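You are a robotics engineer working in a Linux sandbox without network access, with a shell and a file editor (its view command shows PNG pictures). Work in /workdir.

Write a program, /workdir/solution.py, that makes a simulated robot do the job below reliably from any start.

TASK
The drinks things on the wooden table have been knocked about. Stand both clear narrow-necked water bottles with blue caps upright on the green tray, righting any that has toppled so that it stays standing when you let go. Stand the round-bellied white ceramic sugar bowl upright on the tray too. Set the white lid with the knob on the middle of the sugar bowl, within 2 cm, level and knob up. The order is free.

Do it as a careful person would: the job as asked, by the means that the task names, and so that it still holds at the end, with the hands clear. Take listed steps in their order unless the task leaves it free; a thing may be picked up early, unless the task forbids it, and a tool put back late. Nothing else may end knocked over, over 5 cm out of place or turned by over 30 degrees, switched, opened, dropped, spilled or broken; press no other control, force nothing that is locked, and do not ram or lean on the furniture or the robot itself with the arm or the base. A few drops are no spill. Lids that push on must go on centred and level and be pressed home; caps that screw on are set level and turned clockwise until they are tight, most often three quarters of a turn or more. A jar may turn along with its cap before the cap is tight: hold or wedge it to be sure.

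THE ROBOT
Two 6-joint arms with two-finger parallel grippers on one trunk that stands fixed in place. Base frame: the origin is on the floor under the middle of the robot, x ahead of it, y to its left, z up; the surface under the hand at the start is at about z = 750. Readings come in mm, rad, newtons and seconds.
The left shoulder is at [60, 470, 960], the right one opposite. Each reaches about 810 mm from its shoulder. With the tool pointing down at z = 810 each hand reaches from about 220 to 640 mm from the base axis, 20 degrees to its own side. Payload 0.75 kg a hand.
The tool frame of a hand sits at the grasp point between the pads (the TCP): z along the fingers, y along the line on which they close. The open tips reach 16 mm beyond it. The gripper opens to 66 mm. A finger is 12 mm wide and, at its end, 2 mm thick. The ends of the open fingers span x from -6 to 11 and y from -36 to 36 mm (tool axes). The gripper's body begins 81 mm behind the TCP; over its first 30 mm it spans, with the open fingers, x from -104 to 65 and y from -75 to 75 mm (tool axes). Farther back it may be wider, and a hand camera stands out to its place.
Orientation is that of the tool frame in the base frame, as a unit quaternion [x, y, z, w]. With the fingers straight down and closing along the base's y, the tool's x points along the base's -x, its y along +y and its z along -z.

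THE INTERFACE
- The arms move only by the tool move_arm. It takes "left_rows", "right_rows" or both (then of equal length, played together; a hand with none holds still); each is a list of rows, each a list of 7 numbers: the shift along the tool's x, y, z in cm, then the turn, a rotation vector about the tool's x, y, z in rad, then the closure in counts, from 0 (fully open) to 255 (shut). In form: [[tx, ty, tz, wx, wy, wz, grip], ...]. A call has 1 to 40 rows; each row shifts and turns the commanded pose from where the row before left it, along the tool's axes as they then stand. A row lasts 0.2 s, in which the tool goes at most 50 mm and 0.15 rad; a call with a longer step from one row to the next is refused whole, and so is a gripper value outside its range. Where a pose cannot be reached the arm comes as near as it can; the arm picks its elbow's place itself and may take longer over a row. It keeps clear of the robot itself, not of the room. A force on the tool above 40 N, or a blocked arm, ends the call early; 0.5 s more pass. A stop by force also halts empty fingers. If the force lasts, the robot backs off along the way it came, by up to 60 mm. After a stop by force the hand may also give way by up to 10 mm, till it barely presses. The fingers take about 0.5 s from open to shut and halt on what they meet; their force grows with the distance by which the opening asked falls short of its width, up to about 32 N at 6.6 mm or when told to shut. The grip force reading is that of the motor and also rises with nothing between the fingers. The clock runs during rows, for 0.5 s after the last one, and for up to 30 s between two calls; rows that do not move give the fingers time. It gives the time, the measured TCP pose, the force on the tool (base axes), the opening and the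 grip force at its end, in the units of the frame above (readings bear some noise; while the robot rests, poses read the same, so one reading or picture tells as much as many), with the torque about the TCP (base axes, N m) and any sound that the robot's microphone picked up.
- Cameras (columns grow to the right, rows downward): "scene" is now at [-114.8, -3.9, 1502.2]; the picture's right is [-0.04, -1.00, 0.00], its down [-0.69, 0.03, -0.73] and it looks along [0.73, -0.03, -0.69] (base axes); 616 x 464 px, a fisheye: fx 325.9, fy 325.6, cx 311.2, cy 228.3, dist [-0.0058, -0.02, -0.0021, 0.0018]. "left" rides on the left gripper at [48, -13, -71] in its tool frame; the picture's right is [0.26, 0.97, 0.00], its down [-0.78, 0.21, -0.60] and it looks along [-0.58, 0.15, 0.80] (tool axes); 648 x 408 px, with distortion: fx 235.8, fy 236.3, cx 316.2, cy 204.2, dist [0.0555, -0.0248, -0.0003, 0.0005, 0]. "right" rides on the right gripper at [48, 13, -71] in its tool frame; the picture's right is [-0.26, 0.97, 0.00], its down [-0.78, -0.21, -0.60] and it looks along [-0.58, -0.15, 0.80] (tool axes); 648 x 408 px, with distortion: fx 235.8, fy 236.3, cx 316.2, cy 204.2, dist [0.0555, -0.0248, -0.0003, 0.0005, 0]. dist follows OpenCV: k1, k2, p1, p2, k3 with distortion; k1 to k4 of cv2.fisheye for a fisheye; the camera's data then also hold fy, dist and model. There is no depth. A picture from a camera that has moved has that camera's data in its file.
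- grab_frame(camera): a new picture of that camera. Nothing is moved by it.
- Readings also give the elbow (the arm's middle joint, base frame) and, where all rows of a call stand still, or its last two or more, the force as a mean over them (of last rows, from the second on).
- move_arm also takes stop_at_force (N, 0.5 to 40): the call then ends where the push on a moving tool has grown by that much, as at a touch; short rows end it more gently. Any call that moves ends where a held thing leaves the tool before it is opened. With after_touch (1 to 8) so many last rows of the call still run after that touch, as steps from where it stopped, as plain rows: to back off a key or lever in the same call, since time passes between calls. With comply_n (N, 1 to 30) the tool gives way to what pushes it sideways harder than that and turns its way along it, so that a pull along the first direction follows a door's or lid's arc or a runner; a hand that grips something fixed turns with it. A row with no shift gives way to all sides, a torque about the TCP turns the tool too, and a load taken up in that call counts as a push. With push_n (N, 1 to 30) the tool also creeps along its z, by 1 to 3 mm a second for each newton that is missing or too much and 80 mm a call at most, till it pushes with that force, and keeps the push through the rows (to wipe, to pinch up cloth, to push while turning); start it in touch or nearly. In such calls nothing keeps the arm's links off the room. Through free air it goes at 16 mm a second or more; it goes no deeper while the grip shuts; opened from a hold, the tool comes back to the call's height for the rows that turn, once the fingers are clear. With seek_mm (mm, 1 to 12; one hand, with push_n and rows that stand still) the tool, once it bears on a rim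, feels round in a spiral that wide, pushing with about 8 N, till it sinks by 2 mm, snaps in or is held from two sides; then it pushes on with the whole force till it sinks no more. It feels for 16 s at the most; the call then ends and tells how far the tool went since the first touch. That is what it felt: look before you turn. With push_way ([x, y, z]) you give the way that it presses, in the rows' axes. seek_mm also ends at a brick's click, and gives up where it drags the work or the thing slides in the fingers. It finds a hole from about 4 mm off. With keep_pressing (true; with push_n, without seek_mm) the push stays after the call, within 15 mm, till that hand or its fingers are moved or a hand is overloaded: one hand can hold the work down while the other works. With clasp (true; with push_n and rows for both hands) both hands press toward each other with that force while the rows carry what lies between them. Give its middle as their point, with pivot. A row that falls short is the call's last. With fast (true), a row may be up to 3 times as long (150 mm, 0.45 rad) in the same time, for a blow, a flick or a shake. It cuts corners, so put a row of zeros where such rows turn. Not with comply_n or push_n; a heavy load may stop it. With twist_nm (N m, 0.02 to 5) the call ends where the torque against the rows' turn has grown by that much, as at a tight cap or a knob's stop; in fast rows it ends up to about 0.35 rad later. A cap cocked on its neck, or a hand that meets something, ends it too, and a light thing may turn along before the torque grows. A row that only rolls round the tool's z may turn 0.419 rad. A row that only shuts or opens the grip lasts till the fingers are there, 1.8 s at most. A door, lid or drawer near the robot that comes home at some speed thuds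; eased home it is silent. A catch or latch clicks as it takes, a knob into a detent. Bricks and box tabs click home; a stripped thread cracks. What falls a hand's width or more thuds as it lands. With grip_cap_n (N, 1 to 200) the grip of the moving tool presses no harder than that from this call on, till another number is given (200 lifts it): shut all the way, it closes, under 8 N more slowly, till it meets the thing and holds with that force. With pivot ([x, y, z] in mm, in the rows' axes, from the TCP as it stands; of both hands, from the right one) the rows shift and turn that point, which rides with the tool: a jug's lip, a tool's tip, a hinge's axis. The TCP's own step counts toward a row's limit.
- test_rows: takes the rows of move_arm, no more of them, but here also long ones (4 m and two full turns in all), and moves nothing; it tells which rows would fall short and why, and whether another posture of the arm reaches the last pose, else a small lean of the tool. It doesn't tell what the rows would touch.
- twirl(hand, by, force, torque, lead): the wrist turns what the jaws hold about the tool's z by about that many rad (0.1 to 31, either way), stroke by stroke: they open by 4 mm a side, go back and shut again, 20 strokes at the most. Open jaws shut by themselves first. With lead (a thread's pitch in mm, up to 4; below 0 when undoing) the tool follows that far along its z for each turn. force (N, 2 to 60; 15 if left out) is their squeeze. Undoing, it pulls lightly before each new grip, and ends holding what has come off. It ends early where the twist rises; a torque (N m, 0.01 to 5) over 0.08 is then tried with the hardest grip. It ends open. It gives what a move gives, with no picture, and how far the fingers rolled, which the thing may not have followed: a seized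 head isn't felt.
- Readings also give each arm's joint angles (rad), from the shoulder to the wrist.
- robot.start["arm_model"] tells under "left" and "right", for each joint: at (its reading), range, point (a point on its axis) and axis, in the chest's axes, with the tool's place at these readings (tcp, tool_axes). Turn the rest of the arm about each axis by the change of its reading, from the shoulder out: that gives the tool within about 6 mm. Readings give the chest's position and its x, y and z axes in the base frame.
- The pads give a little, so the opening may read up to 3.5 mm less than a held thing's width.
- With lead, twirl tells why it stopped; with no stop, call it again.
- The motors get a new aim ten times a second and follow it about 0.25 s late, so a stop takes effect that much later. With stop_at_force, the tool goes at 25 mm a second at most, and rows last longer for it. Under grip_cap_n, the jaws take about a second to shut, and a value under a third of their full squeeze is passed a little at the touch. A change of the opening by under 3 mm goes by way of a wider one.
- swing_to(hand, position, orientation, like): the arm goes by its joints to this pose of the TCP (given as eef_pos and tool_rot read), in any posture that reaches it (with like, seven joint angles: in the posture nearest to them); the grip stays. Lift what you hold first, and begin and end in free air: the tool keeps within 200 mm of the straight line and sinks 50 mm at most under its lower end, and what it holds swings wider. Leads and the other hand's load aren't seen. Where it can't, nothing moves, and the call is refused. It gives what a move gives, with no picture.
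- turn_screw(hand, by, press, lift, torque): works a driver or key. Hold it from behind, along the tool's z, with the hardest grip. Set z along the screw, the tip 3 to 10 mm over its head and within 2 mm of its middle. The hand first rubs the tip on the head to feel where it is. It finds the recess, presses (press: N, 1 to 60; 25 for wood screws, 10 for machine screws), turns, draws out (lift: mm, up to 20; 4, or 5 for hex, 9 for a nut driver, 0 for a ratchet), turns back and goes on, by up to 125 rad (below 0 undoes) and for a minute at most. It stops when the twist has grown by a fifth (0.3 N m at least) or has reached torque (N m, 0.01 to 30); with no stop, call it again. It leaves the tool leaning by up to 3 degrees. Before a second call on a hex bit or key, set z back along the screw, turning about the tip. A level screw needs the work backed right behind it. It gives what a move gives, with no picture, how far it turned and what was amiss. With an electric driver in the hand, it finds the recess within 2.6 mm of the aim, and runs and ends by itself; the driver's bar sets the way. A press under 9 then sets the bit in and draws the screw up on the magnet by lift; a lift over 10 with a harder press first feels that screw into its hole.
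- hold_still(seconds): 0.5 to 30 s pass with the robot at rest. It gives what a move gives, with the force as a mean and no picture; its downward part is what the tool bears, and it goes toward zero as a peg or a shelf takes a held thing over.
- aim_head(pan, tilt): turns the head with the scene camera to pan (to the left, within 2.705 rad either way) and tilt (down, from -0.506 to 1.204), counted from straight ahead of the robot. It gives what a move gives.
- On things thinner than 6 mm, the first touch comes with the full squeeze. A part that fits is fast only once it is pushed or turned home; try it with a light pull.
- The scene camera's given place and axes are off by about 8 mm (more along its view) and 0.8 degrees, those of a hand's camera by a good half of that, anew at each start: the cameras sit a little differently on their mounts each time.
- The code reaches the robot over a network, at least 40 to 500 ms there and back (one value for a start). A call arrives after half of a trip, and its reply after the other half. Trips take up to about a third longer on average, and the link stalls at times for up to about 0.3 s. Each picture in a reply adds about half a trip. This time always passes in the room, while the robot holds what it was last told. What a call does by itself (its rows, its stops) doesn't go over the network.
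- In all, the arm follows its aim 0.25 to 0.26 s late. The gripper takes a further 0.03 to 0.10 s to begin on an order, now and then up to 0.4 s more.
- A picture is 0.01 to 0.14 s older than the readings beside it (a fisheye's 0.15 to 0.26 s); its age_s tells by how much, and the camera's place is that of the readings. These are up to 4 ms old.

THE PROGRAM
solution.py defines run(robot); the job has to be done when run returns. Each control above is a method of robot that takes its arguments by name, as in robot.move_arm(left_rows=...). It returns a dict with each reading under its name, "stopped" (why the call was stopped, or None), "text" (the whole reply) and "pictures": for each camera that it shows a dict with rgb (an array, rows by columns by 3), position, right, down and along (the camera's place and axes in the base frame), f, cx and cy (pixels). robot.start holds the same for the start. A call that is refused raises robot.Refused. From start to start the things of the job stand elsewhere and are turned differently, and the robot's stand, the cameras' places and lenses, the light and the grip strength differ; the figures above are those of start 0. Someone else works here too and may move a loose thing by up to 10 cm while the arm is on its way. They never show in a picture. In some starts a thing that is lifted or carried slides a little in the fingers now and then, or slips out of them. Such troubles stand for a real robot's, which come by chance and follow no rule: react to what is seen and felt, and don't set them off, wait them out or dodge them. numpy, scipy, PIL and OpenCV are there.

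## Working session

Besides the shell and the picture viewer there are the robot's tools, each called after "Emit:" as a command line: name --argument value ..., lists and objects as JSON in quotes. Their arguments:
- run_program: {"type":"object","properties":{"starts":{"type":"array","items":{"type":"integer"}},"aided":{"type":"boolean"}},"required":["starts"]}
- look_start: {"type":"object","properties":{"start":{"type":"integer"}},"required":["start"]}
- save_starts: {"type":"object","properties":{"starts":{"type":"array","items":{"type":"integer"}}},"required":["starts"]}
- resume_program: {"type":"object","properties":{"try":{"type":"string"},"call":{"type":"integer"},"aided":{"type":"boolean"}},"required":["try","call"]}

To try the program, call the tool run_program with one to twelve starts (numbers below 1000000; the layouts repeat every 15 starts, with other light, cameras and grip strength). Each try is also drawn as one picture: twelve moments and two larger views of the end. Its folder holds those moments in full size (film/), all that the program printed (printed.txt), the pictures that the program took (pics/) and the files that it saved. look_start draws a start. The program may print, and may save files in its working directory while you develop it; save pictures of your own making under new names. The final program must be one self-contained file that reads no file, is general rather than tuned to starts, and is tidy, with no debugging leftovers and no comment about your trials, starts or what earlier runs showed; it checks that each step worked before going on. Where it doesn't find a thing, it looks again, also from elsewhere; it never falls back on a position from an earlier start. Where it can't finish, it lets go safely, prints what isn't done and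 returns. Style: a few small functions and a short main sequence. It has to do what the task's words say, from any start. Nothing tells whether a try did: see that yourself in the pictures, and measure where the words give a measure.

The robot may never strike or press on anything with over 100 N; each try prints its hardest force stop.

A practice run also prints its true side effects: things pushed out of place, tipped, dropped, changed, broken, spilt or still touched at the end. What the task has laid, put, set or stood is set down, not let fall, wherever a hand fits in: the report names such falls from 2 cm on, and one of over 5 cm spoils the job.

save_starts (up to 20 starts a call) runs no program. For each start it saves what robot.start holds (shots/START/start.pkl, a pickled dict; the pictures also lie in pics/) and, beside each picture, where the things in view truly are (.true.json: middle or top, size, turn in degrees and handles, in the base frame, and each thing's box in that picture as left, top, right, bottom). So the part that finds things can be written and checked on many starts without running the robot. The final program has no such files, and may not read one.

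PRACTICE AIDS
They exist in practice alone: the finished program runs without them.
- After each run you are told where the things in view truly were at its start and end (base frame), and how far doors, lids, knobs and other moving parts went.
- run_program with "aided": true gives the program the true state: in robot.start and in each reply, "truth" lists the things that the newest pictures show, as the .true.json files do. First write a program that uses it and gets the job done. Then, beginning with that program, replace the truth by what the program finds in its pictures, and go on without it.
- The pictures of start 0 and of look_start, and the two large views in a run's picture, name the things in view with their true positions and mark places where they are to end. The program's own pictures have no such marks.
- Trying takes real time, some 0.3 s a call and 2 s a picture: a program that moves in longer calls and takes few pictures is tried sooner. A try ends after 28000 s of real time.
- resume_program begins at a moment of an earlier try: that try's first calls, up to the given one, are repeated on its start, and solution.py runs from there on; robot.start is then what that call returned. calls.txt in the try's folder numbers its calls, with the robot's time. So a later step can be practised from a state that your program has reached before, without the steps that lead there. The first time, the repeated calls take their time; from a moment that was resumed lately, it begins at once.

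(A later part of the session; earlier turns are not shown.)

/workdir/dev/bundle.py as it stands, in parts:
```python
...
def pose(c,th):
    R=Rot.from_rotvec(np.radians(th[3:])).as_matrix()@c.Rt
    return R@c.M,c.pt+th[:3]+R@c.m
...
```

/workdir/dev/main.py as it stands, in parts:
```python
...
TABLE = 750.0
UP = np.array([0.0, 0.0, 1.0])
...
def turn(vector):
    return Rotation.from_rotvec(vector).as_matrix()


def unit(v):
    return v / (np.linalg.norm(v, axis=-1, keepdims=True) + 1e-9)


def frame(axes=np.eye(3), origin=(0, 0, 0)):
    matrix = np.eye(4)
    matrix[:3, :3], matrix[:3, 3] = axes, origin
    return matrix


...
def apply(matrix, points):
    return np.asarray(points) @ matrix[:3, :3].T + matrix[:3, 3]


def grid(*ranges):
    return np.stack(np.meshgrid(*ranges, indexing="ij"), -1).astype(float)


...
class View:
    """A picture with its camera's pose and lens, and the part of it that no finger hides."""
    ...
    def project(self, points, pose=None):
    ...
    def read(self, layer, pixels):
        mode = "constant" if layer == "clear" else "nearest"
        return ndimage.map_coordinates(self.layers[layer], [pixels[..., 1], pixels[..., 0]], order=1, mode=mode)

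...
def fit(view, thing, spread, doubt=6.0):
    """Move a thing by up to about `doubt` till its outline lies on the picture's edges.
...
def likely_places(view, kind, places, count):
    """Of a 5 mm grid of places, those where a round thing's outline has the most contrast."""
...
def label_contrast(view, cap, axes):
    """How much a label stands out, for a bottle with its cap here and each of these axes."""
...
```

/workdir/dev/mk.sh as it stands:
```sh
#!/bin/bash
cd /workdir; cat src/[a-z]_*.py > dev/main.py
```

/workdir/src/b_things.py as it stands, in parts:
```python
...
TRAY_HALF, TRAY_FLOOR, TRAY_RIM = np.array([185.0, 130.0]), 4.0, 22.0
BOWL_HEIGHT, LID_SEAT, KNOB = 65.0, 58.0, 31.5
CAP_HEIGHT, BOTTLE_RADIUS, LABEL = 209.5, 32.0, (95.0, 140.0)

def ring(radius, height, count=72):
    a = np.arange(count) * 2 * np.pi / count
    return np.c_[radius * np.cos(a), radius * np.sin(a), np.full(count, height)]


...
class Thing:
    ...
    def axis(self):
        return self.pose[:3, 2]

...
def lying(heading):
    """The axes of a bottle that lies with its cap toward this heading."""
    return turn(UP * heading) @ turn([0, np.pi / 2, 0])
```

View /workdir/v/a.png

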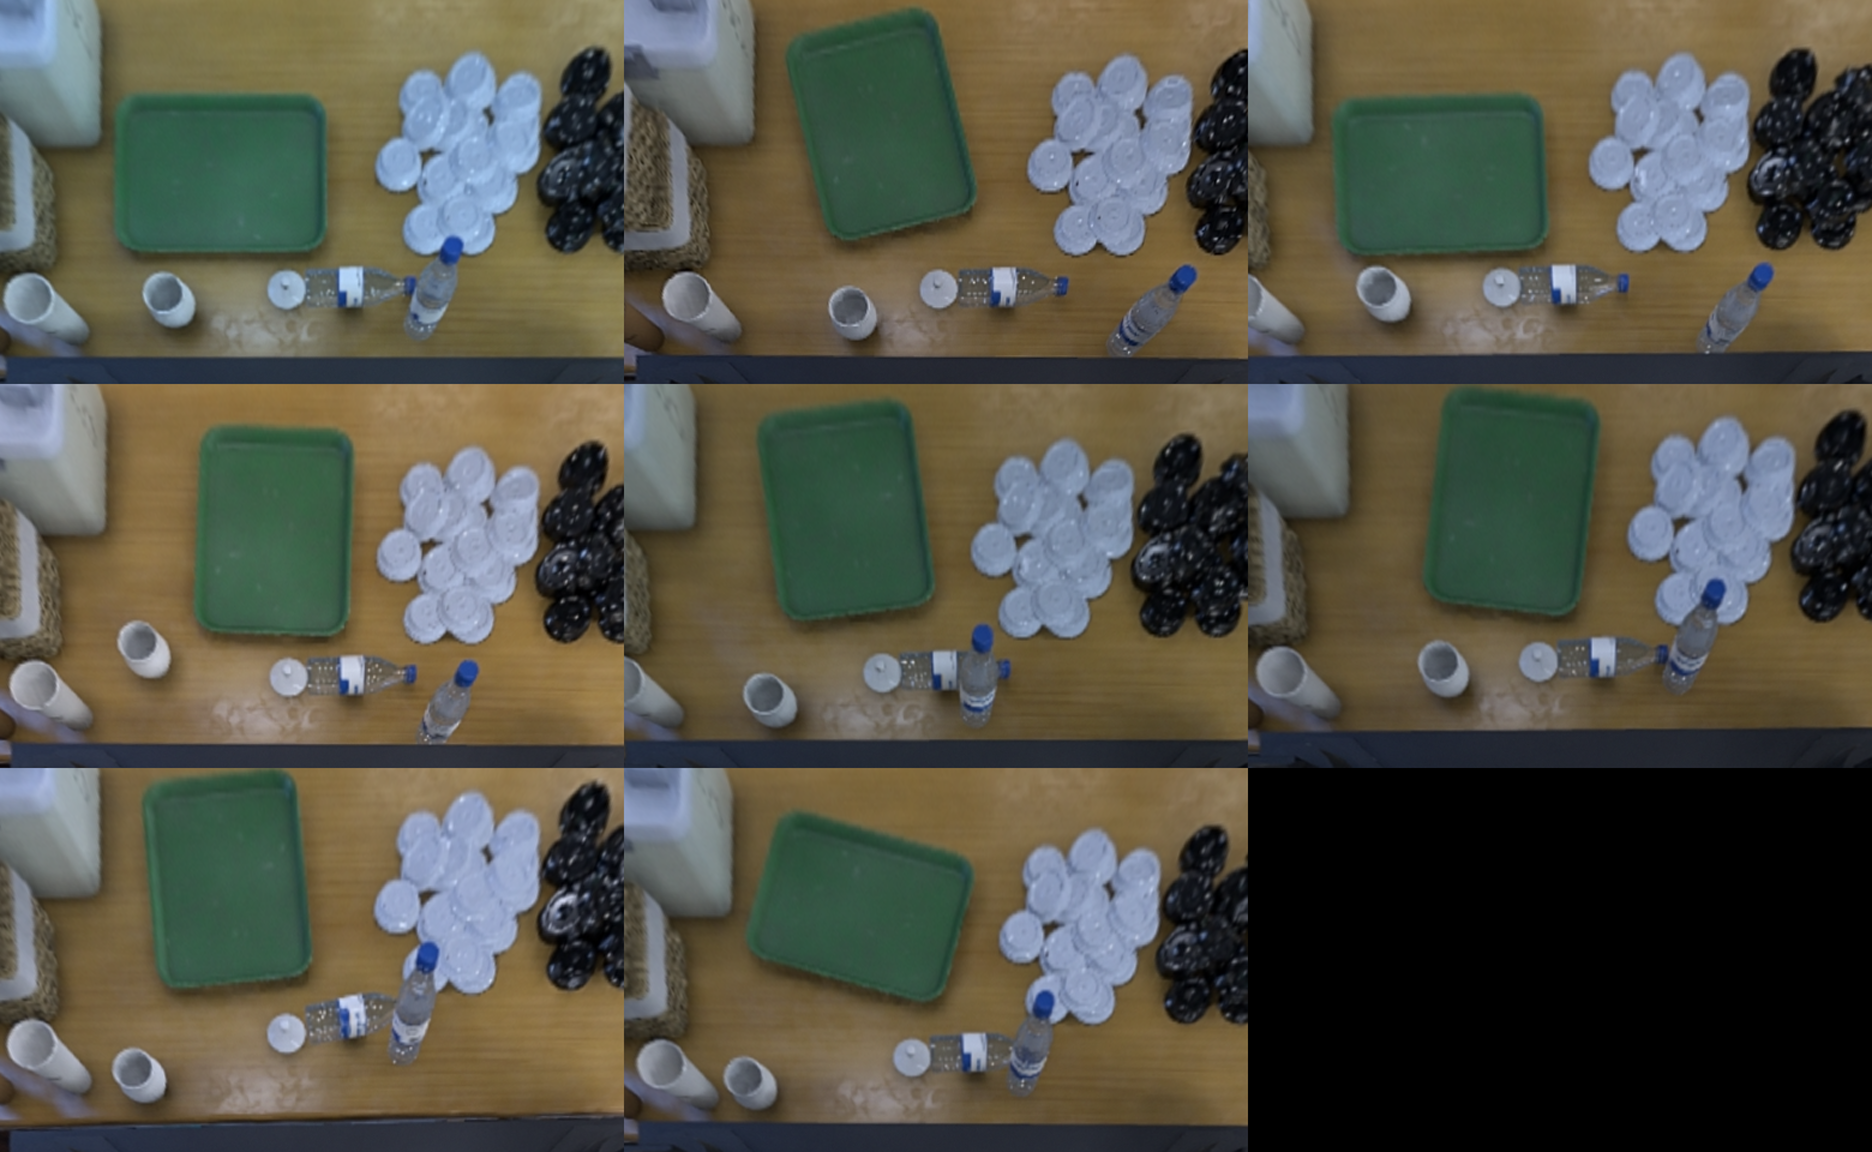

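```bash
cd /workdir; sed -i 's/(95.0, 140.0)/(97.0, 149.0)/' src/b_things.py
cat > src/d_find.py <<'EOF'
# ---------------------------------------------------------------- finding

ON_TABLE = np.array([10, 10, 0, 0, 0, 0.0])
NEARBY = np.array([10, 10, 6, 0.02, 0.02, 0.05])
TABLE_X, TABLE_Y = np.arange(170, 1000, 5.0), np.arange(-650, 650, 5.0)


def table_grid(height):
    return grid(TABLE_X, TABLE_Y, [TABLE + height])[:, :, 0]


def best(things, least=0.0):
    return max((thing for thing in things if thing.score > least), key=lambda thing: thing.score, default=None)


def find_near(view, thing, radius, spread=NEARBY):
    """The thing as this view shows it within about `radius` of where it is expected, or None."""
    steps = np.arange(-radius, radius + 1, 5)
    places = likely_places(view, thing.kind, thing.at + grid(steps, steps, [-6, 0, 6]), 3)
    guesses = [thing] + [replace(thing, pose=frame(thing.pose[:3, :3], place)) for place in places]
    return best([fit(view, guess, spread) for guess in guesses], 0.55)


def find_tray(view):
    green = view.read("green", view.project(table_grid(TRAY_RIM / 2))) > 15
    green = ndimage.binary_opening(green, iterations=3)
    patches, count = ndimage.label(ndimage.binary_dilation(green, iterations=8))
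    if not count:
        return None
    cells = np.argwhere(green & (patches == np.bincount(patches[green]).argmax()))
    (i, j), sides, degrees = cv2.minAreaRect(cells.astype(np.float32))
    yaw = np.radians(degrees + 90 * (sides[0] < sides[1]))
    guess = Thing("tray", frame(turn(UP * yaw), [TABLE_X[0] + 5 * i, TABLE_Y[0] + 5 * j, TABLE]))
    return best([fit(view, guess, [20, 20, 0, 0, 0, 0.1], 20)], 0.3)


def hollowness(view, at, height):
    """How much darker a white thing is inside a circle at this height than on that circle."""
    inside, edge = (view.read("white", view.project(at + ring(radius, height))) for radius in (24, 35))
    return 1 - np.percentile(inside, 30) / np.percentile(edge, 70)


def find_china(view):
    """The bowl and the lid; a lid that covers the bowl is found on it."""
    def candidates(kind):
        places = likely_places(view, kind, table_grid(0), 6)
        return [fit(view, Thing(kind, frame(origin=place)), ON_TABLE) for place in places]

    bowls = candidates("bowl")
    bowl = best([bowl for bowl in bowls if hollowness(view, bowl.at, BOWL_HEIGHT) > 0.25], 0.55)
    if bowl is None and (bowl := best(bowls, 0.6)):
        return bowl, Thing("lid", frame(origin=bowl.at + UP * LID_SEAT))
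    return bowl, best([lid for lid in candidates("lid") if hollowness(view, lid.at, 12) < 0.25], 0.55)


def find_bottles(view):
    """Up to two bottles: a blue cap, with a label below it or beside it."""
    found = []
    for height, turns in ((CAP_HEIGHT, [np.eye(3)]), (BOTTLE_RADIUS, [lying(a) for a in np.radians(range(0, 360, 2))])):
        for place in likely_places(view, "bottle", table_grid(height), 8):
            contrast = label_contrast(view, place, np.array(turns)[:, :, 2])
            bottle = fit(view, Thing("bottle", frame(turns[contrast.argmax()], place)), ON_TABLE)
            contrast = label_contrast(view, bottle.at, np.array(turns)[:, :, 2])
            blue = view.read("blue", view.project(apply(bottle.pose, ring(7, -3)))).mean()
            score = bottle.score * np.clip(blue / 80, 0, 1) * np.clip(contrast.max() / 50, 0, 1.2)
            found.append(Thing("bottle", frame(turns[contrast.argmax()], bottle.at), score))
    bottles = []
    while len(bottles) < 2 and (bottle := best(found, 0.2)):
        bottles.append(bottle)
        found = [other for other in found if not explains(view, bottle, other.at)]
    return bottles


def explains(view, bottle, point):
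    """Whether a point appears on this bottle's cap or label."""
    parts = unit(bottle.at - np.c_[[0, *LABEL, np.mean(LABEL)]] * bottle.axis - view.pose[:3, 3])
    apart = np.linalg.norm(np.cross(parts, unit(point - view.pose[:3, 3])), axis=1)
    return (apart * np.linalg.norm(bottle.at - view.pose[:3, 3]) < [18, 32, 32, 32]).any()


EOF
dev/mk.sh
cat > dev/t_survey.py <<'EOF'
import sys,pickle,glob,time; sys.path.insert(0,'dev')
from main import *
np.set_printoptions(precision=0,suppress=True,linewidth=200)
for f in sorted(glob.glob('runs/00[45]*/log.pkl')):
    log=pickle.load(open(f,'rb'))
    r=[r for r in log[1:] if 'scene' in r['pictures']][0];v=View(r['pictures']['scene']);t0=time.time()
    tr=find_tray(v);bowl,lid=find_china(v);bs=find_bottles(v)
    d=lambda t:t and f"{t.at} {t.score:.2f}"
    print(f[5:-8],'T',d(tr),'B',d(bowl),bowl and round(hollowness(v,bowl.at,65),2),'L',d(lid),lid and round(hollowness(v,lid.at,12),2),[(d(b),b.upright or int(np.degrees(np.arctan2(b.axis[1],b.axis[0])))) for b in bs],round(time.time()-t0,1))
    if len(sys.argv)>1:
      for k in('bowl','lid'):
        print('   ',k,[(d(t),round(float(hollowness(v,t.at,65 if k=='bowl' else 12)),2)) for t in [fit(v,Thing(k,frame(origin=p)),ON_TABLE) for p in likely_places(v,k,table_grid(0),6)]])
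EOF
python3 dev/t_survey.py; python3 dev/t_survey.py v | sed -n '2,3p;11,12p'
```

```text
004_start0 T [728. 227. 750.] 0.41 B [417. 263. 750.] 0.87 0.43 L [360.  89. 750.] 0.90 0.03 [('[ 353. -157.  782.] 0.88', -90), ('[ 320. -266.  959.] 0.69', np.True_)] 1.5
004_start15 T [686. 239. 750.] 0.40 B [392. 280. 750.] 0.92 0.39 L [335. 106. 750.] 0.96 0.04 [('[ 301. -252.  959.] 1.05', np.True_), ('[ 327. -142.  782.] 0.79', -90)] 1.4
004_start30 T [710. 236. 750.] 0.39 B [399. 271. 750.] 0.86 0.4 L [344.  94. 750.] 0.88 0.05 [('[ 315. -271.  960.] 0.79', np.True_), ('[ 340. -160.  782.] 0.79', -90)] 1.3
005_start1 T [596. 263. 750.] 0.43 B [300. 329. 750.] 0.63 0.48 L [344. 103. 750.] 0.85 0.06 [('[ 273. -173.  959.] 0.83', np.True_), ('[ 336. -148.  782.] 0.69', -87)] 1.4
005_start10 T [717. 173. 750.] 0.42 B [329. 277. 750.] 0.66 0.45 L [368.  96. 750.] 0.68 0.04 [('[338. -22. 782.] 0.77', -96), ('[ 334. -193.  959.] 0.49', np.True_)] 1.4
005_start11 T [715. 251. 750.] 0.40 B [285. 387. 750.] 0.80 0.43 L [392. 104. 750.] 0.81 0.08 [('[ 366. -136.  959.] 0.93', np.True_), ('[385. -19. 782.] 0.58', -84)] 1.4
005_start12 T [665. 219. 750.] 0.40 B [270. 413. 750.] 0.88 0.41 L [343. 100. 750.] 0.93 0.01 [('[317. -14. 782.] 0.76', -96), ('[ 438. -170.  782.] 0.64', -160)] 1.4
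005_start3 T [699. 140. 750.] 0.41 B [274. 212. 750.] 0.81 0.45 L [344.  45. 750.] 0.94 0.06 [('[311. -72. 782.] 0.78', -98), ('[ 334. -205.  782.] 0.67', -90)] 1.3
005_start4 T [592. 321. 750.] 0.42 B [312. 394. 750.] 0.84 0.44 L [348. 171. 750.] 0.90 0.01 [('[340. -80. 782.] 1.06', -90), ('[ 234. -265.  959.] 0.54', np.True_)] 1.6
005_start6 T [644. 151. 750.] 0.42 B [368. 378. 750.] 0.90 0.38 L [335.  99. 750.] 0.95 0.03 [('[ 326. -150.  782.] 0.74', -90), ('[ 215. -195.  959.] 0.74', np.True_)] 1.4
005_start9 T [685. 263. 750.] 0.42 B [268. 373. 750.] 0.71 0.47 L [345. 162. 750.] 0.88 0.03 [('[268. -33. 959.] 0.95', np.True_), ('[336. -91. 782.] 0.72', -90)] 1.3
    bowl [('[417. 263. 750.] 0.87', 0.43), ('[309. 562. 750.] 0.44', 0.28), ('[889. 503. 750.] 0.25', 0.0), ('[730. 604. 750.] 0.23', 0.03), ('[784. 619. 750.] 0.31', 0.82), ('[ 698. -358.  750.] 0.46', 0.06)]
    lid [('[360.  89. 750.] 0.90', 0.03), ('[795. 635. 750.] 0.31', 0.0), ('[ 769. -388.  750.] 0.52', 0.05), ('[423. 265. 750.] 0.45', 0.41), ('[ 378. -299.  750.] 0.42', 0.28), ('[368. -57. 750.] 0.28', 0.44)]
    bowl [('[300. 329. 750.] 0.63', 0.48), ('[296. 593. 750.] 0.34', 0.17), ('[ 557. -118.  750.] 0.34', 0.0), ('[ 446. -176.  750.] 0.30', 0.05), ('[ 684. -353.  750.] 0.45', 0.06), ('[ 450. -280.  750.] 0.25', 0.06)]
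    lid [('[344. 103. 750.] 0.85', 0.06), ('[ 461. -288.  750.] 0.24', 0.04), ('[ 313. -190.  750.] 0.40', 0.23), ('[356. -44. 750.] 0.26', 0.39), ('[ 454. -180.  750.] 0.31', 0.04), ('[304. 331. 750.] 0.39', 0.39)]
```

```bash
cd /workdir && ls -R src dev | head -50 && cat src/a_head.py src/b_things.py
```

```text
dev:
__pycache__
bundle.py
bundle2.py
err_004_start0.pkl
err_004_start15.pkl
err_004_start30.pkl
fing.pkl
fing.py
fric.py
kin.py
lab.py
main.py
mk.sh
mont.py
t_survey.py
vis.py

dev/__pycache__:
kin.cpython-313.pyc

src:
a_head.py
b_things.py
c_vision.py
d_find.py
"""Stand both water bottles and the sugar bowl on the tray, and put the lid on the bowl.

Things are found by fitting their known outlines to the pictures. The same outlines calibrate the
cameras and the joints at the start. Each round surveys the table and moves one thing.
Lengths are in mm, angles in rad, places in the base frame.
"""
from dataclasses import dataclass, replace

import cv2
import numpy as np
from scipy import ndimage
from scipy.spatial.transform import Rotation

TABLE = 750.0
UP = np.array([0.0, 0.0, 1.0])
SHOULDERS = {"left": np.array([60.0, 470.0, 960.0]), "right": np.array([60.0, -470.0, 960.0])}


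class Trouble(Exception):
    """A step did not work; the table has to be surveyed again."""


# ---------------------------------------------------------------- geometry

def turn(vector):
    return Rotation.from_rotvec(vector).as_matrix()


def unit(v):
    return v / (np.linalg.norm(v, axis=-1, keepdims=True) + 1e-9)


def frame(axes=np.eye(3), origin=(0, 0, 0)):
    matrix = np.eye(4)
    matrix[:3, :3], matrix[:3, 3] = axes, origin
    return matrix


def nudge(six):
    """The frame of a shift and a rotation vector."""
    return frame(turn(six[3:]), six[:3])


def apply(matrix, points):
    return np.asarray(points) @ matrix[:3, :3].T + matrix[:3, 3]


def grid(*ranges):
    return np.stack(np.meshgrid(*ranges, indexing="ij"), -1).astype(float)


def solve(misfit, spread, guess, noise, rounds=3):
    """Robust least squares, with a prior of the given spread about zero."""
    x = np.array(guess, float)
    for _ in range(rounds):
        error = misfit(x)
        slopes = np.array([misfit(x + step) - error for step in np.diag(spread / 100)]).T * 100
        move = np.zeros(len(x))
        for _ in range(4):
            weighted = slopes.T / (noise ** 2 + (error + slopes @ move) ** 2) / 4
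            move = -np.linalg.solve(weighted @ slopes + np.eye(len(x)), weighted @ error + x / spread)
        x += move * spread
    return x


# ---------------------------------------------------------------- the things

# Profiles are (radius, height) about a thing's origin: its foot, or the middle of a bottle's cap.
PROFILES = {
    "bowl": [(28.4, 0), (38.6, 16), (43, 26), (44.5, 33), (44, 40), (42, 46), (39.2, 62), (38.5, 65)],
    "lid": [(39.2, 8), (36.5, 11.3)],
    "bottle": [(15.6, -12), (14.9, 5), (13.8, 6.5)],
}
COLOURS = {"bowl": "white", "lid": "white", "bottle": "blue", "tray": "green"}
TRAY_HALF, TRAY_FLOOR, TRAY_RIM = np.array([185.0, 130.0]), 4.0, 22.0
BOWL_HEIGHT, LID_SEAT, KNOB = 65.0, 58.0, 31.5
CAP_HEIGHT, BOTTLE_RADIUS, LABEL = 209.5, 32.0, (97.0, 149.0)


def ring(radius, height, count=72):
    a = np.arange(count) * 2 * np.pi / count
    return np.c_[radius * np.cos(a), radius * np.sin(a), np.full(count, height)]


def tray_edge(inset, height):
    corners = ring(30 - inset, height)
    corners[:, :2] += np.where(corners[:, :2] > 0, 1, -1) * (TRAY_HALF - 30)
    return corners


SHAPES = {kind: np.vstack([ring(*circle) for circle in profile]) for kind, profile in PROFILES.items()}
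SHAPES["tray"] = np.vstack([tray_edge(0, TRAY_RIM), tray_edge(12, 2)])


@dataclass(eq=False)
class Thing:
    kind: str
    pose: np.ndarray
    score: float = 0.0

    @property
    def at(self):
        return self.pose[:3, 3]

    @property
    def axis(self):
        return self.pose[:3, 2]

    @property
    def upright(self):
        return self.axis[2] > 0.7


def lying(heading):
    """The axes of a bottle that lies with its cap toward this heading."""
    return turn(UP * heading) @ turn([0, np.pi / 2, 0])
```

```bash
cd /workdir && cat src/c_vision.py src/d_find.py dev/t_survey.py dev/mk.sh
```

```text
# ---------------------------------------------------------------- seeing

class View:
    """A picture with its camera's pose and lens, and the part of it that no finger hides."""

    def __init__(self, picture):
        self.picture = picture
        axes = np.array([picture["right"], picture["down"], picture["along"]]).T
        self.pose = frame(Rotation.from_matrix(axes).as_matrix(), picture["position"])
        r, g, b = picture["rgb"].astype(np.float32).transpose(2, 0, 1)
        self.layers = {"white": np.minimum(r, b), "blue": b - r, "green": 150 * (g - r) / (g + r + 10),
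                       "dark": -60 * np.log(np.maximum(r, b) + 30), "label": b,
                       "clear": np.pad(np.ones_like(r)[3:-3, 3:-3], 3)}

    def project(self, points, pose=None):
        pose = self.pose if pose is None else pose
        q, k, lens = (points - pose[:3, 3]) @ pose[:3, :3], self.picture["dist"], self.picture
        r = np.hypot(q[..., 0], q[..., 1]) + 1e-9
        if lens["model"] == "fisheye":
            t = np.arctan2(r, q[..., 2])
            bent = t * np.polyval([*k[::-1], 1], t * t)
        else:
            t = r / np.maximum(q[..., 2], r / 2.2)
            bent = t * np.polyval([k[4], k[1], k[0], 1], t * t)
        return q[..., :2] * (bent / r)[..., None] * [lens["f"], lens["fy"]] + [lens["cx"], lens["cy"]]

    def read(self, layer, pixels):
        mode = "constant" if layer == "clear" else "nearest"
        return ndimage.map_coordinates(self.layers[layer], [pixels[..., 1], pixels[..., 0]], order=1, mode=mode)

    def hide(self, points):
        hull = cv2.convexHull(self.project(points).round().astype(np.int32))
        cv2.fillConvexPoly(self.layers["clear"], hull, 0)
        cv2.polylines(self.layers["clear"], [hull], True, 0, 5)


@dataclass
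class Trace:
    """Points on a model's outline, and the edges in a picture that belong to them."""
    view: View
    points: np.ndarray
    pixels: np.ndarray
    normals: np.ndarray
    visible: float

    def misfit(self, pose, camera=None):
        return ((self.view.project(apply(pose, self.points), camera) - self.pixels) * self.normals).sum(1)


def outline(view, shape, pose, count=64):
    """Points of a convex shape's outline, running clockwise in the picture, and their tangents."""
    q = apply(np.linalg.inv(view.pose) @ pose, shape)
    flat = q[:, :2] / np.maximum(q[:, 2:], 20)
    hull = cv2.convexHull(flat.astype(np.float32) * 1000, returnPoints=False)[:, 0]
    hull = np.r_[hull, hull[0]]
    way = np.r_[0, np.cumsum(np.linalg.norm(np.diff(flat[hull], axis=0), axis=1) + 1e-9)]
    place = np.interp((np.arange(count) + 0.5) / count * way[-1], way, np.arange(len(hull)))
    start = shape[hull[place.astype(int)]]
    sides = shape[hull[place.astype(int) + 1]] - start
    return start + place[:, None] % 1 * sides, unit(sides)


def trace(view, layer, pose, points, tangents, reach):
    """Look across an outline, this many pixels either way, for the steepest fall of a layer."""
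    pixels = view.project(apply(pose, points))
    along = unit(view.project(apply(pose, points + 0.1 * tangents)) - pixels)
    normals = np.c_[along[:, 1], -along[:, 0]]
    steps = np.arange(-reach - 1, reach + 1.1, 0.25)
    values = view.read(layer, pixels[:, None] + steps[:, None] * normals[:, None])
    fall = -4 * ndimage.gaussian_filter1d(values, 3, order=1)[:, 3:-3]
    best = fall.argmax(1)
    edges = pixels + steps[3 + best, None] * normals
    clear = (view.read("clear", pixels) > 0.99) & (view.read("clear", edges) > 0.99)
    good = clear & (fall.max(1) > 5) & (best > 0) & (best < fall.shape[1] - 1)
    return Trace(view, points[good], edges[good], normals[good], clear.sum())


def trace_thing(view, thing, reach=2.5):
    return trace(view, COLOURS[thing.kind], thing.pose, *outline(view, SHAPES[thing.kind], thing.pose), reach)


def fit(view, thing, spread, doubt=6.0):
    """Move a thing by up to about `doubt` till its outline lies on the picture's edges.

    `spread` tells how freely it may shift and turn along the base axes. Its score becomes the
    share of its visible outline that has an edge."""
    def moved(six):
        return frame(turn(six[3:]) @ thing.pose[:3, :3], thing.at + six[:3])

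    pixel = np.linalg.norm(thing.at - view.pose[:3, 3]) / view.picture["f"]
    six, spread = np.zeros(6), np.maximum(spread, 1e-4)
    for reach in np.geomspace(max(doubt / pixel, 2.5), 2, 4):
        found = trace_thing(view, replace(thing, pose=moved(six)), reach)
        six = solve(lambda x: found.misfit(moved(x)), spread, six, reach / 5, rounds=2)
    close = np.exp(-(found.misfit(moved(six)) / (0.6 + 0.4 / pixel)) ** 2)
    return Thing(thing.kind, moved(six), close.sum() / max(found.visible, 32))


def likely_places(view, kind, places, count):
    """Of a 5 mm grid of places, those where a round thing's outline has the most contrast."""
    sight = unit(places - view.pose[:3, 3])[..., None, :]
    across = unit(np.cross(sight, UP))
    a = np.arange(16)[:, None] * np.pi / 8
    outward = np.cos(a) * across + np.sin(a) * np.cross(sight, across)
    profile = np.array(PROFILES[kind])
    extent = np.stack([np.hypot(outward[..., 0], outward[..., 1]), outward[..., 2]], -1) @ profile.T
    circle = profile[extent.argmax(-1)]
    edge = places[..., None, :] + circle[..., :1] * unit(outward * [1, 1, 0]) + circle[..., 1:] * UP
    inner, outer = view.project(edge - 5 * outward), view.project(edge + 5 * outward)
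    clear = view.read("clear", inner) * view.read("clear", outer)
    contrast = view.read(COLOURS[kind], inner) - view.read(COLOURS[kind], outer)
    score = (np.tanh(contrast / 60) * clear).sum(-1) / np.maximum(clear.sum(-1), 11)
    peaks = (score == ndimage.maximum_filter(score, 5)) & (score > 0.25)
    return places[peaks][np.argsort(-score[peaks])[:count]]


def label_contrast(view, cap, axes):
    """How much a label stands out, for a bottle with its cap here and each of these axes."""
    sight = unit(cap - axes * np.mean(LABEL) - view.pose[:3, 3])
    across = unit(np.cross(axes, sight))
    facing = np.cross(axes, across)

    def brightness(downs, sides):
        down, side = grid(downs, sides).reshape(-1, 2).T[:, :, None, None]
        bulge = np.sqrt(np.maximum(BOTTLE_RADIUS ** 2 - side ** 2, 0))
        return view.read("label", view.project(cap - down * axes + side * across + bulge * facing)).mean(0)

    band, width = np.linspace(LABEL[0] + 5, LABEL[1] - 5, 5), np.linspace(-26, 26, 7)
    around = brightness([LABEL[0] - 12, LABEL[1] + 12], width) + brightness(band, [-40, 40])
    return brightness(band, width) - around / 2


# ---------------------------------------------------------------- finding

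ON_TABLE = np.array([10, 10, 0, 0, 0, 0.0])
NEARBY = np.array([10, 10, 6, 0.02, 0.02, 0.05])
TABLE_X, TABLE_Y = np.arange(170, 1000, 5.0), np.arange(-650, 650, 5.0)


def table_grid(height):
    return grid(TABLE_X, TABLE_Y, [TABLE + height])[:, :, 0]


def best(things, least=0.0):
    return max((thing for thing in things if thing.score > least), key=lambda thing: thing.score, default=None)


def find_near(view, thing, radius, spread=NEARBY):
    """The thing as this view shows it within about `radius` of where it is expected, or None."""
    steps = np.arange(-radius, radius + 1, 5)
    places = likely_places(view, thing.kind, thing.at + grid(steps, steps, [-6, 0, 6]), 3)
    guesses = [thing] + [replace(thing, pose=frame(thing.pose[:3, :3], place)) for place in places]
    return best([fit(view, guess, spread) for guess in guesses], 0.55)


def find_tray(view):
    green = view.read("green", view.project(table_grid(TRAY_RIM / 2))) > 15
    green = ndimage.binary_opening(green, iterations=3)
    patches, count = ndimage.label(ndimage.binary_dilation(green, iterations=8))
    if not count:
        return None
    cells = np.argwhere(green & (patches == np.bincount(patches[green]).argmax()))
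    (i, j), sides, degrees = cv2.minAreaRect(cells.astype(np.float32))
    yaw = np.radians(degrees + 90 * (sides[0] < sides[1]))
    guess = Thing("tray", frame(turn(UP * yaw), [TABLE_X[0] + 5 * i, TABLE_Y[0] + 5 * j, TABLE]))
    return best([fit(view, guess, [20, 20, 0, 0, 0, 0.1], 20)], 0.3)


def hollowness(view, at, height):
    """How much darker a white thing is inside a circle at this height than on that circle."""
    inside, edge = (view.read("white", view.project(at + ring(radius, height))) for radius in (24, 35))
    return 1 - np.percentile(inside, 30) / np.percentile(edge, 70)


def find_china(view):
    """The bowl and the lid; a lid that covers the bowl is found on it."""
    def candidates(kind):
        places = likely_places(view, kind, table_grid(0), 6)
        return [fit(view, Thing(kind, frame(origin=place)), ON_TABLE) for place in places]

    bowls = candidates("bowl")
    bowl = best([bowl for bowl in bowls if hollowness(view, bowl.at, BOWL_HEIGHT) > 0.25], 0.55)
    if bowl is None and (bowl := best(bowls, 0.6)):
        return bowl, Thing("lid", frame(origin=bowl.at + UP * LID_SEAT))
    return bowl, best([lid for lid in candidates("lid") if hollowness(view, lid.at, 12) < 0.25], 0.55)


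def find_bottles(view):
    """Up to two bottles: a blue cap, with a label below it or beside it."""
    found = []
    for height, turns in ((CAP_HEIGHT, [np.eye(3)]), (BOTTLE_RADIUS, [lying(a) for a in np.radians(range(0, 360, 2))])):
        for place in likely_places(view, "bottle", table_grid(height), 8):
            contrast = label_contrast(view, place, np.array(turns)[:, :, 2])
            bottle = fit(view, Thing("bottle", frame(turns[contrast.argmax()], place)), ON_TABLE)
            contrast = label_contrast(view, bottle.at, np.array(turns)[:, :, 2])
            blue = view.read("blue", view.project(apply(bottle.pose, ring(7, -3)))).mean()
            score = bottle.score * np.clip(blue / 80, 0, 1) * np.clip(contrast.max() / 50, 0, 1.2)
            found.append(Thing("bottle", frame(turns[contrast.argmax()], bottle.at), score))
    bottles = []
    while len(bottles) < 2 and (bottle := best(found, 0.2)):
        bottles.append(bottle)
        found = [other for other in found if not explains(view, bottle, other.at)]
    return bottles


def explains(view, bottle, point):
    """Whether a point appears on this bottle's cap or label."""
    parts = unit(bottle.at - np.c_[[0, *LABEL, np.mean(LABEL)]] * bottle.axis - view.pose[:3, 3])
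    apart = np.linalg.norm(np.cross(parts, unit(point - view.pose[:3, 3])), axis=1)
    return (apart * np.linalg.norm(bottle.at - view.pose[:3, 3]) < [18, 32, 32, 32]).any()


import sys,pickle,glob,time; sys.path.insert(0,'dev')
from main import *
np.set_printoptions(precision=0,suppress=True,linewidth=200)
for f in sorted(glob.glob('runs/00[45]*/log.pkl')):
    log=pickle.load(open(f,'rb'))
    r=[r for r in log[1:] if 'scene' in r['pictures']][0];v=View(r['pictures']['scene']);t0=time.time()
    tr=find_tray(v);bowl,lid=find_china(v);bs=find_bottles(v)
    d=lambda t:t and f"{t.at} {t.score:.2f}"
    print(f[5:-8],'T',d(tr),'B',d(bowl),bowl and round(hollowness(v,bowl.at,65),2),'L',d(lid),lid and round(hollowness(v,lid.at,12),2),[(d(b),b.upright or int(np.degrees(np.arctan2(b.axis[1],b.axis[0])))) for b in bs],round(time.time()-t0,1))
    if len(sys.argv)>1:
      for k in('bowl','lid'):
        print('   ',k,[(d(t),round(float(hollowness(v,t.at,65 if k=='bowl' else 12)),2)) for t in [fit(v,Thing(k,frame(origin=p)),ON_TABLE) for p in likely_places(v,k,table_grid(0),6)]])
#!/bin/bash
cd /workdir; cat src/[a-z]_*.py > dev/main.py
```

```bash
cd /workdir && cat dev/kin.py dev/vis.py dev/mont.py solution.py
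```

```text
import numpy as np
from scipy.spatial.transform import Rotation as Rot
SH={'left':np.array([60.,470,960]),'right':np.array([60.,-470,960])}
def rz(a): return Rot.from_rotvec([0,0,a]).as_matrix()
def ry(a): return Rot.from_rotvec([0,a,0]).as_matrix()
def rx(a): return Rot.from_rotvec([a,0,0]).as_matrix()
def frame(hand,p,pitch,roll):
    """pitch 0 = fingers down, pi/2 = pointing away from the shoulder"""
    d=np.asarray(p)-SH[hand]
    return rz(np.arctan2(d[1],d[0]))@ry(np.pi-pitch)@rz(roll)
def unframe(hand,p,R):
    d=np.asarray(p)-SH[hand]
    M=rz(np.arctan2(d[1],d[0])).T@R
    pitch=np.arctan2(M[0,2],-M[2,2])
    M=ry(np.pi-pitch).T@M
    return pitch,np.arctan2(M[1,0],M[0,0])
def joints(hand,p,pitch):
    d=np.asarray(p)-SH[hand]
    r=np.hypot(d[0],d[1])-200*np.sin(pitch); h=d[2]+200*np.cos(pitch)
    D=np.hypot(r,h); L1,L2=305.9,300
    if D>L1+L2: return None
    a=np.arctan2(r,h)-np.arccos((L1*L1+D*D-L2*L2)/(2*L1*D))
    f=np.arctan2(r,h)+np.arccos((L2*L2+D*D-L1*L1)/(2*L2*D))
    return np.arctan2(d[1],d[0]),a-0.1974,f-a+0.1974,np.pi-pitch-f
class Arm:
    def __init__(s,robot,hand,log):
        s.robot,s.hand,s.log=robot,hand,log
        r=robot.start
        s.p=np.array(r[hand+'_eef_pos']); s.R=Rot.from_quat(r[hand+'_tool_rot']).as_matrix()
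        s.pitch,s.roll=unframe(hand,s.p,s.R); s.grip=0
    def go(s,p=None,pitch=None,roll=None,grip=None,step=30,turn=0.12,rest=1,**kw):
        p=s.p if p is None else np.array(p,float)
        pitch=s.pitch if pitch is None else pitch; roll=s.roll if roll is None else roll
        s.grip=s.grip if grip is None else grip
        az=lambda q:np.arctan2(*(q-SH[s.hand])[1::-1])
        n=int(max(1,np.ceil(np.linalg.norm(p-s.p)/step),np.ceil((abs(pitch-s.pitch)+abs(roll-s.roll)+1.3*abs(az(p)-az(s.p)))/turn)))
        rows=[];p0,a0,b0=s.p,s.pitch,s.roll
        for t in np.linspace(0,1,n+1)[1:]:
            q=p0+(p-p0)*t;R=frame(s.hand,q,a0+(pitch-a0)*t,b0+(roll-b0)*t)
            rows.append([*(s.R.T@(q-s.p)/10),*Rot.from_matrix(s.R.T@R).as_rotvec(),s.grip]);s.p,s.R=q,R
        s.pitch,s.roll=pitch,roll
        rows+=[[0]*6+[s.grip]]*rest
        for i in range(0,len(rows),40):
            r=s.robot.move_arm(**{s.hand+'_rows':[[float(x) for x in w] for w in rows[i:i+40]]},**kw)
        q=np.array(r[s.hand+'_eef_pos']);R=Rot.from_quat(r[s.hand+'_tool_rot']).as_matrix()
        0 and print(len(s.log),s.hand,'t',r['clock'],'cmd',s.p.round(),round(pitch,2),round(roll,2),'err',(q-s.p).round(1),np.degrees(Rot.from_matrix(R@s.R.T).as_rotvec()).round(1),'F',r[s.hand+'_wrist_force'],'open',r[s.hand+'_opening'],r[s.hand+'_grasp_force'],list(r['pictures']),r['stopped'])
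        r['cmd']=(s.hand,s.p,s.R); s.log.append(r)
        return r
    def look(s,cam=None):
        r=s.robot.grab_frame(camera=cam or s.hand); s.log.append(r); return r
import numpy as np, cv2
from scipy.spatial.transform import Rotation as Rot
from scipy.ndimage import map_coordinates, gaussian_filter1d
class Cam:
    def __init__(s,pic):
        s.pic=pic; s.rgb=pic['rgb'].astype(np.float32)
        s.p=np.array(pic['position'],float)
        s.R=Rot.from_matrix(np.array([pic['right'],pic['down'],pic['along']]).T).as_matrix()
        s.f=np.array([pic['f'],pic.get('fy',pic['f'])]); s.c=np.array([pic['cx'],pic['cy']]); s.k=np.array(pic['dist']); s.fish=pic['model']=='fisheye'
    def lens(s,q):
        k=s.k
        if s.fish:
            r=np.hypot(q[...,0],q[...,1])+1e-9; t=np.arctan2(r,q[...,2]); t2=t*t
            u=q[...,:2]*(t*(1+t2*(k[0]+t2*(k[1]+t2*(k[2]+t2*k[3]))))/r)[...,None]
        else:
            u=q[...,:2]/np.maximum(q[...,2:],1e-3); r2=np.minimum((u*u).sum(-1),3.5); x,y=u[...,0],u[...,1]
            u=u*(1+r2*(k[0]+r2*(k[1]+r2*k[4])))[...,None]+np.stack([2*k[2]*x*y+k[3]*(r2+2*x*x),k[2]*(r2+2*y*y)+2*k[3]*x*y],-1)
        return u*s.f+s.c
    def project(s,P,R=None,p=None):
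        return s.lens((np.asarray(P,float)-(s.p if p is None else p))@(s.R if R is None else R))
def tool(r,hand):
    return Rot.from_quat(r[hand+'_tool_rot']).as_matrix(),np.array(r[hand+'_eef_pos'])
def mount(hand):
    s=1 if hand=='left' else -1
    return Rot.from_matrix(np.array([[.26*s,.97,0],[-.78,.21*s,-.60],[-.58,.15*s,.80]]).T).as_matrix(),np.array([48,-13.*s,-71])
def feature(rgb,kind):
    r,g,b=rgb[...,0],rgb[...,1],rgb[...,2]
    return {'white':lambda:np.minimum(r,b),'blue':lambda:b-r,'green':lambda:g-r,'dark':lambda:-np.maximum(r,b)}[kind]()
def edges(F,px,n,reach):
    t=np.arange(-reach-1,reach+1.01,.5)
    q=px[:,None]+t[None,:,None]*n[:,None]
    v=map_coordinates(F,[q[...,1],q[...,0]],order=1,mode='nearest')
    g=-gaussian_filter1d(v,1.5,axis=1,order=1)*2
    i=np.argmax(g[:,2:-2],1)+2;k=np.arange(len(px))
    a,b,c=g[k,i-1],g[k,i],g[k,i+1]
    d=t[i]+.5*np.clip(.5*(a-c)/np.minimum(a-2*b+c,-1e-6),-1,1)
    h,w=F.shape
    ok=(px>3).all(1)&(px<[w-4,h-4]).all(1)&(b>=a)&(b>=c)
    return d,np.where(ok,b,0)
def lathe(profile,n=72):
    a=np.linspace(0,2*np.pi,n,endpoint=False)
    return np.concatenate([np.c_[r*np.cos(a),r*np.sin(a),np.full(n,h)] for r,h in profile])
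def outline(px,n=90):
    """indices i,j and weight w of n samples along the convex hull, and outward normals"""
    idx=cv2.convexHull(px.astype(np.float32),returnPoints=False)[:,0];idx=np.r_[idx,idx[0]]
    e=np.diff(px[idx],axis=0);L=np.linalg.norm(e,axis=1)+1e-9;S=np.r_[0,np.cumsum(L)]
    s=(np.arange(n)+.5)*S[-1]/n;k=np.searchsorted(S,s)-1
    N=np.c_[e[k,1],-e[k,0]]/L[k,None]
    N*=np.sign(((px[idx[k]]-px.mean(0))*N).sum())
    return idx[k],idx[k+1],((s-S[k])/L[k])[:,None],N
SH={'left':np.array([60.,470,960]),'right':np.array([60.,-470,960])}
def rot(v): return Rot.from_rotvec(v).as_matrix()
def chain(hand,q):
    """q: 6 angles in own convention (z, y, y, roll, y, roll)"""
    R=rot([0,0,q[0]])@rot([0,q[1],0]);p=SH[hand]+R@[60,0,300]
    R=R@rot([0,q[2],0]);p=p+R@[0,0,300]
    R=R@rot([0,0,q[3]])@rot([0,q[4],0])@rot([0,0,q[5]])
    return R,p+R@[0,0,200]
def own(hand,q):
    s=-1 if hand=='left' else 1
    return np.array([s*q[0],q[1],q[3],s*q[4],q[5],s*q[6]])
import sys,cv2,glob,numpy as np
def mont(ims,out,cols=3,scale=1,labels=None):
    h=max(i.shape[0] for i in ims);w=max(i.shape[1] for i in ims)
    rows=-(-len(ims)//cols);M=np.zeros((rows*h,cols*w,3),np.uint8)
    for k,i in enumerate(ims):
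        i=i.copy()
        if labels: cv2.putText(i,str(labels[k]),(5,18),0,0.6,(0,255,255),2)
        M[k//cols*h:k//cols*h+i.shape[0],k%cols*w:k%cols*w+i.shape[1]]=i
    cv2.imwrite(out,cv2.resize(M,None,fx=scale,fy=scale,interpolation=cv2.INTER_AREA if scale<1 else cv2.INTER_CUBIC))
if __name__=='__main__':
    fs=sys.argv[4:]
    mont([cv2.imread(f) for f in fs],sys.argv[1],int(sys.argv[2]),float(sys.argv[3]),[f.split('/')[-1][:-4] for f in fs])
import sys,os,pickle
sys.path.insert(0,'/workdir/dev')
from kin import *
def run(robot):
    log=[robot.start]
    L,R=Arm(robot,'left',log),Arm(robot,'right',log)
    r=robot.aim_head(pan=0,tilt=0.95)
    R.go(R.p*[1,1,0]+[0,0,1080]);L.go(L.p*[1,1,0]+[0,0,1120])
    L.go([300,470,1130],pitch=0.2,roll=0)
    R.go([300,-470,1130],roll=0,pitch=0.2);R.look('scene')
    for p,a,b in [([290,280,1050],0,0),([280,130,1040],0.1,0),([330,260,1030],1.35,2.9),([330,260,1030],1.35,-2.9)]:
        L.go(p,a,b);L.look()
    L.go([300,470,1130],pitch=0.2,roll=0)
    for p,a,b in [([260,-240,1090],0,0),([280,-50,1050],0.1,0),([280,-260,1050],1.3,2.9),([280,-260,1050],1.3,-2.9)]:
        R.go(p,a,b);R.look()
    pickle.dump(log,open('log.pkl','wb'))
```

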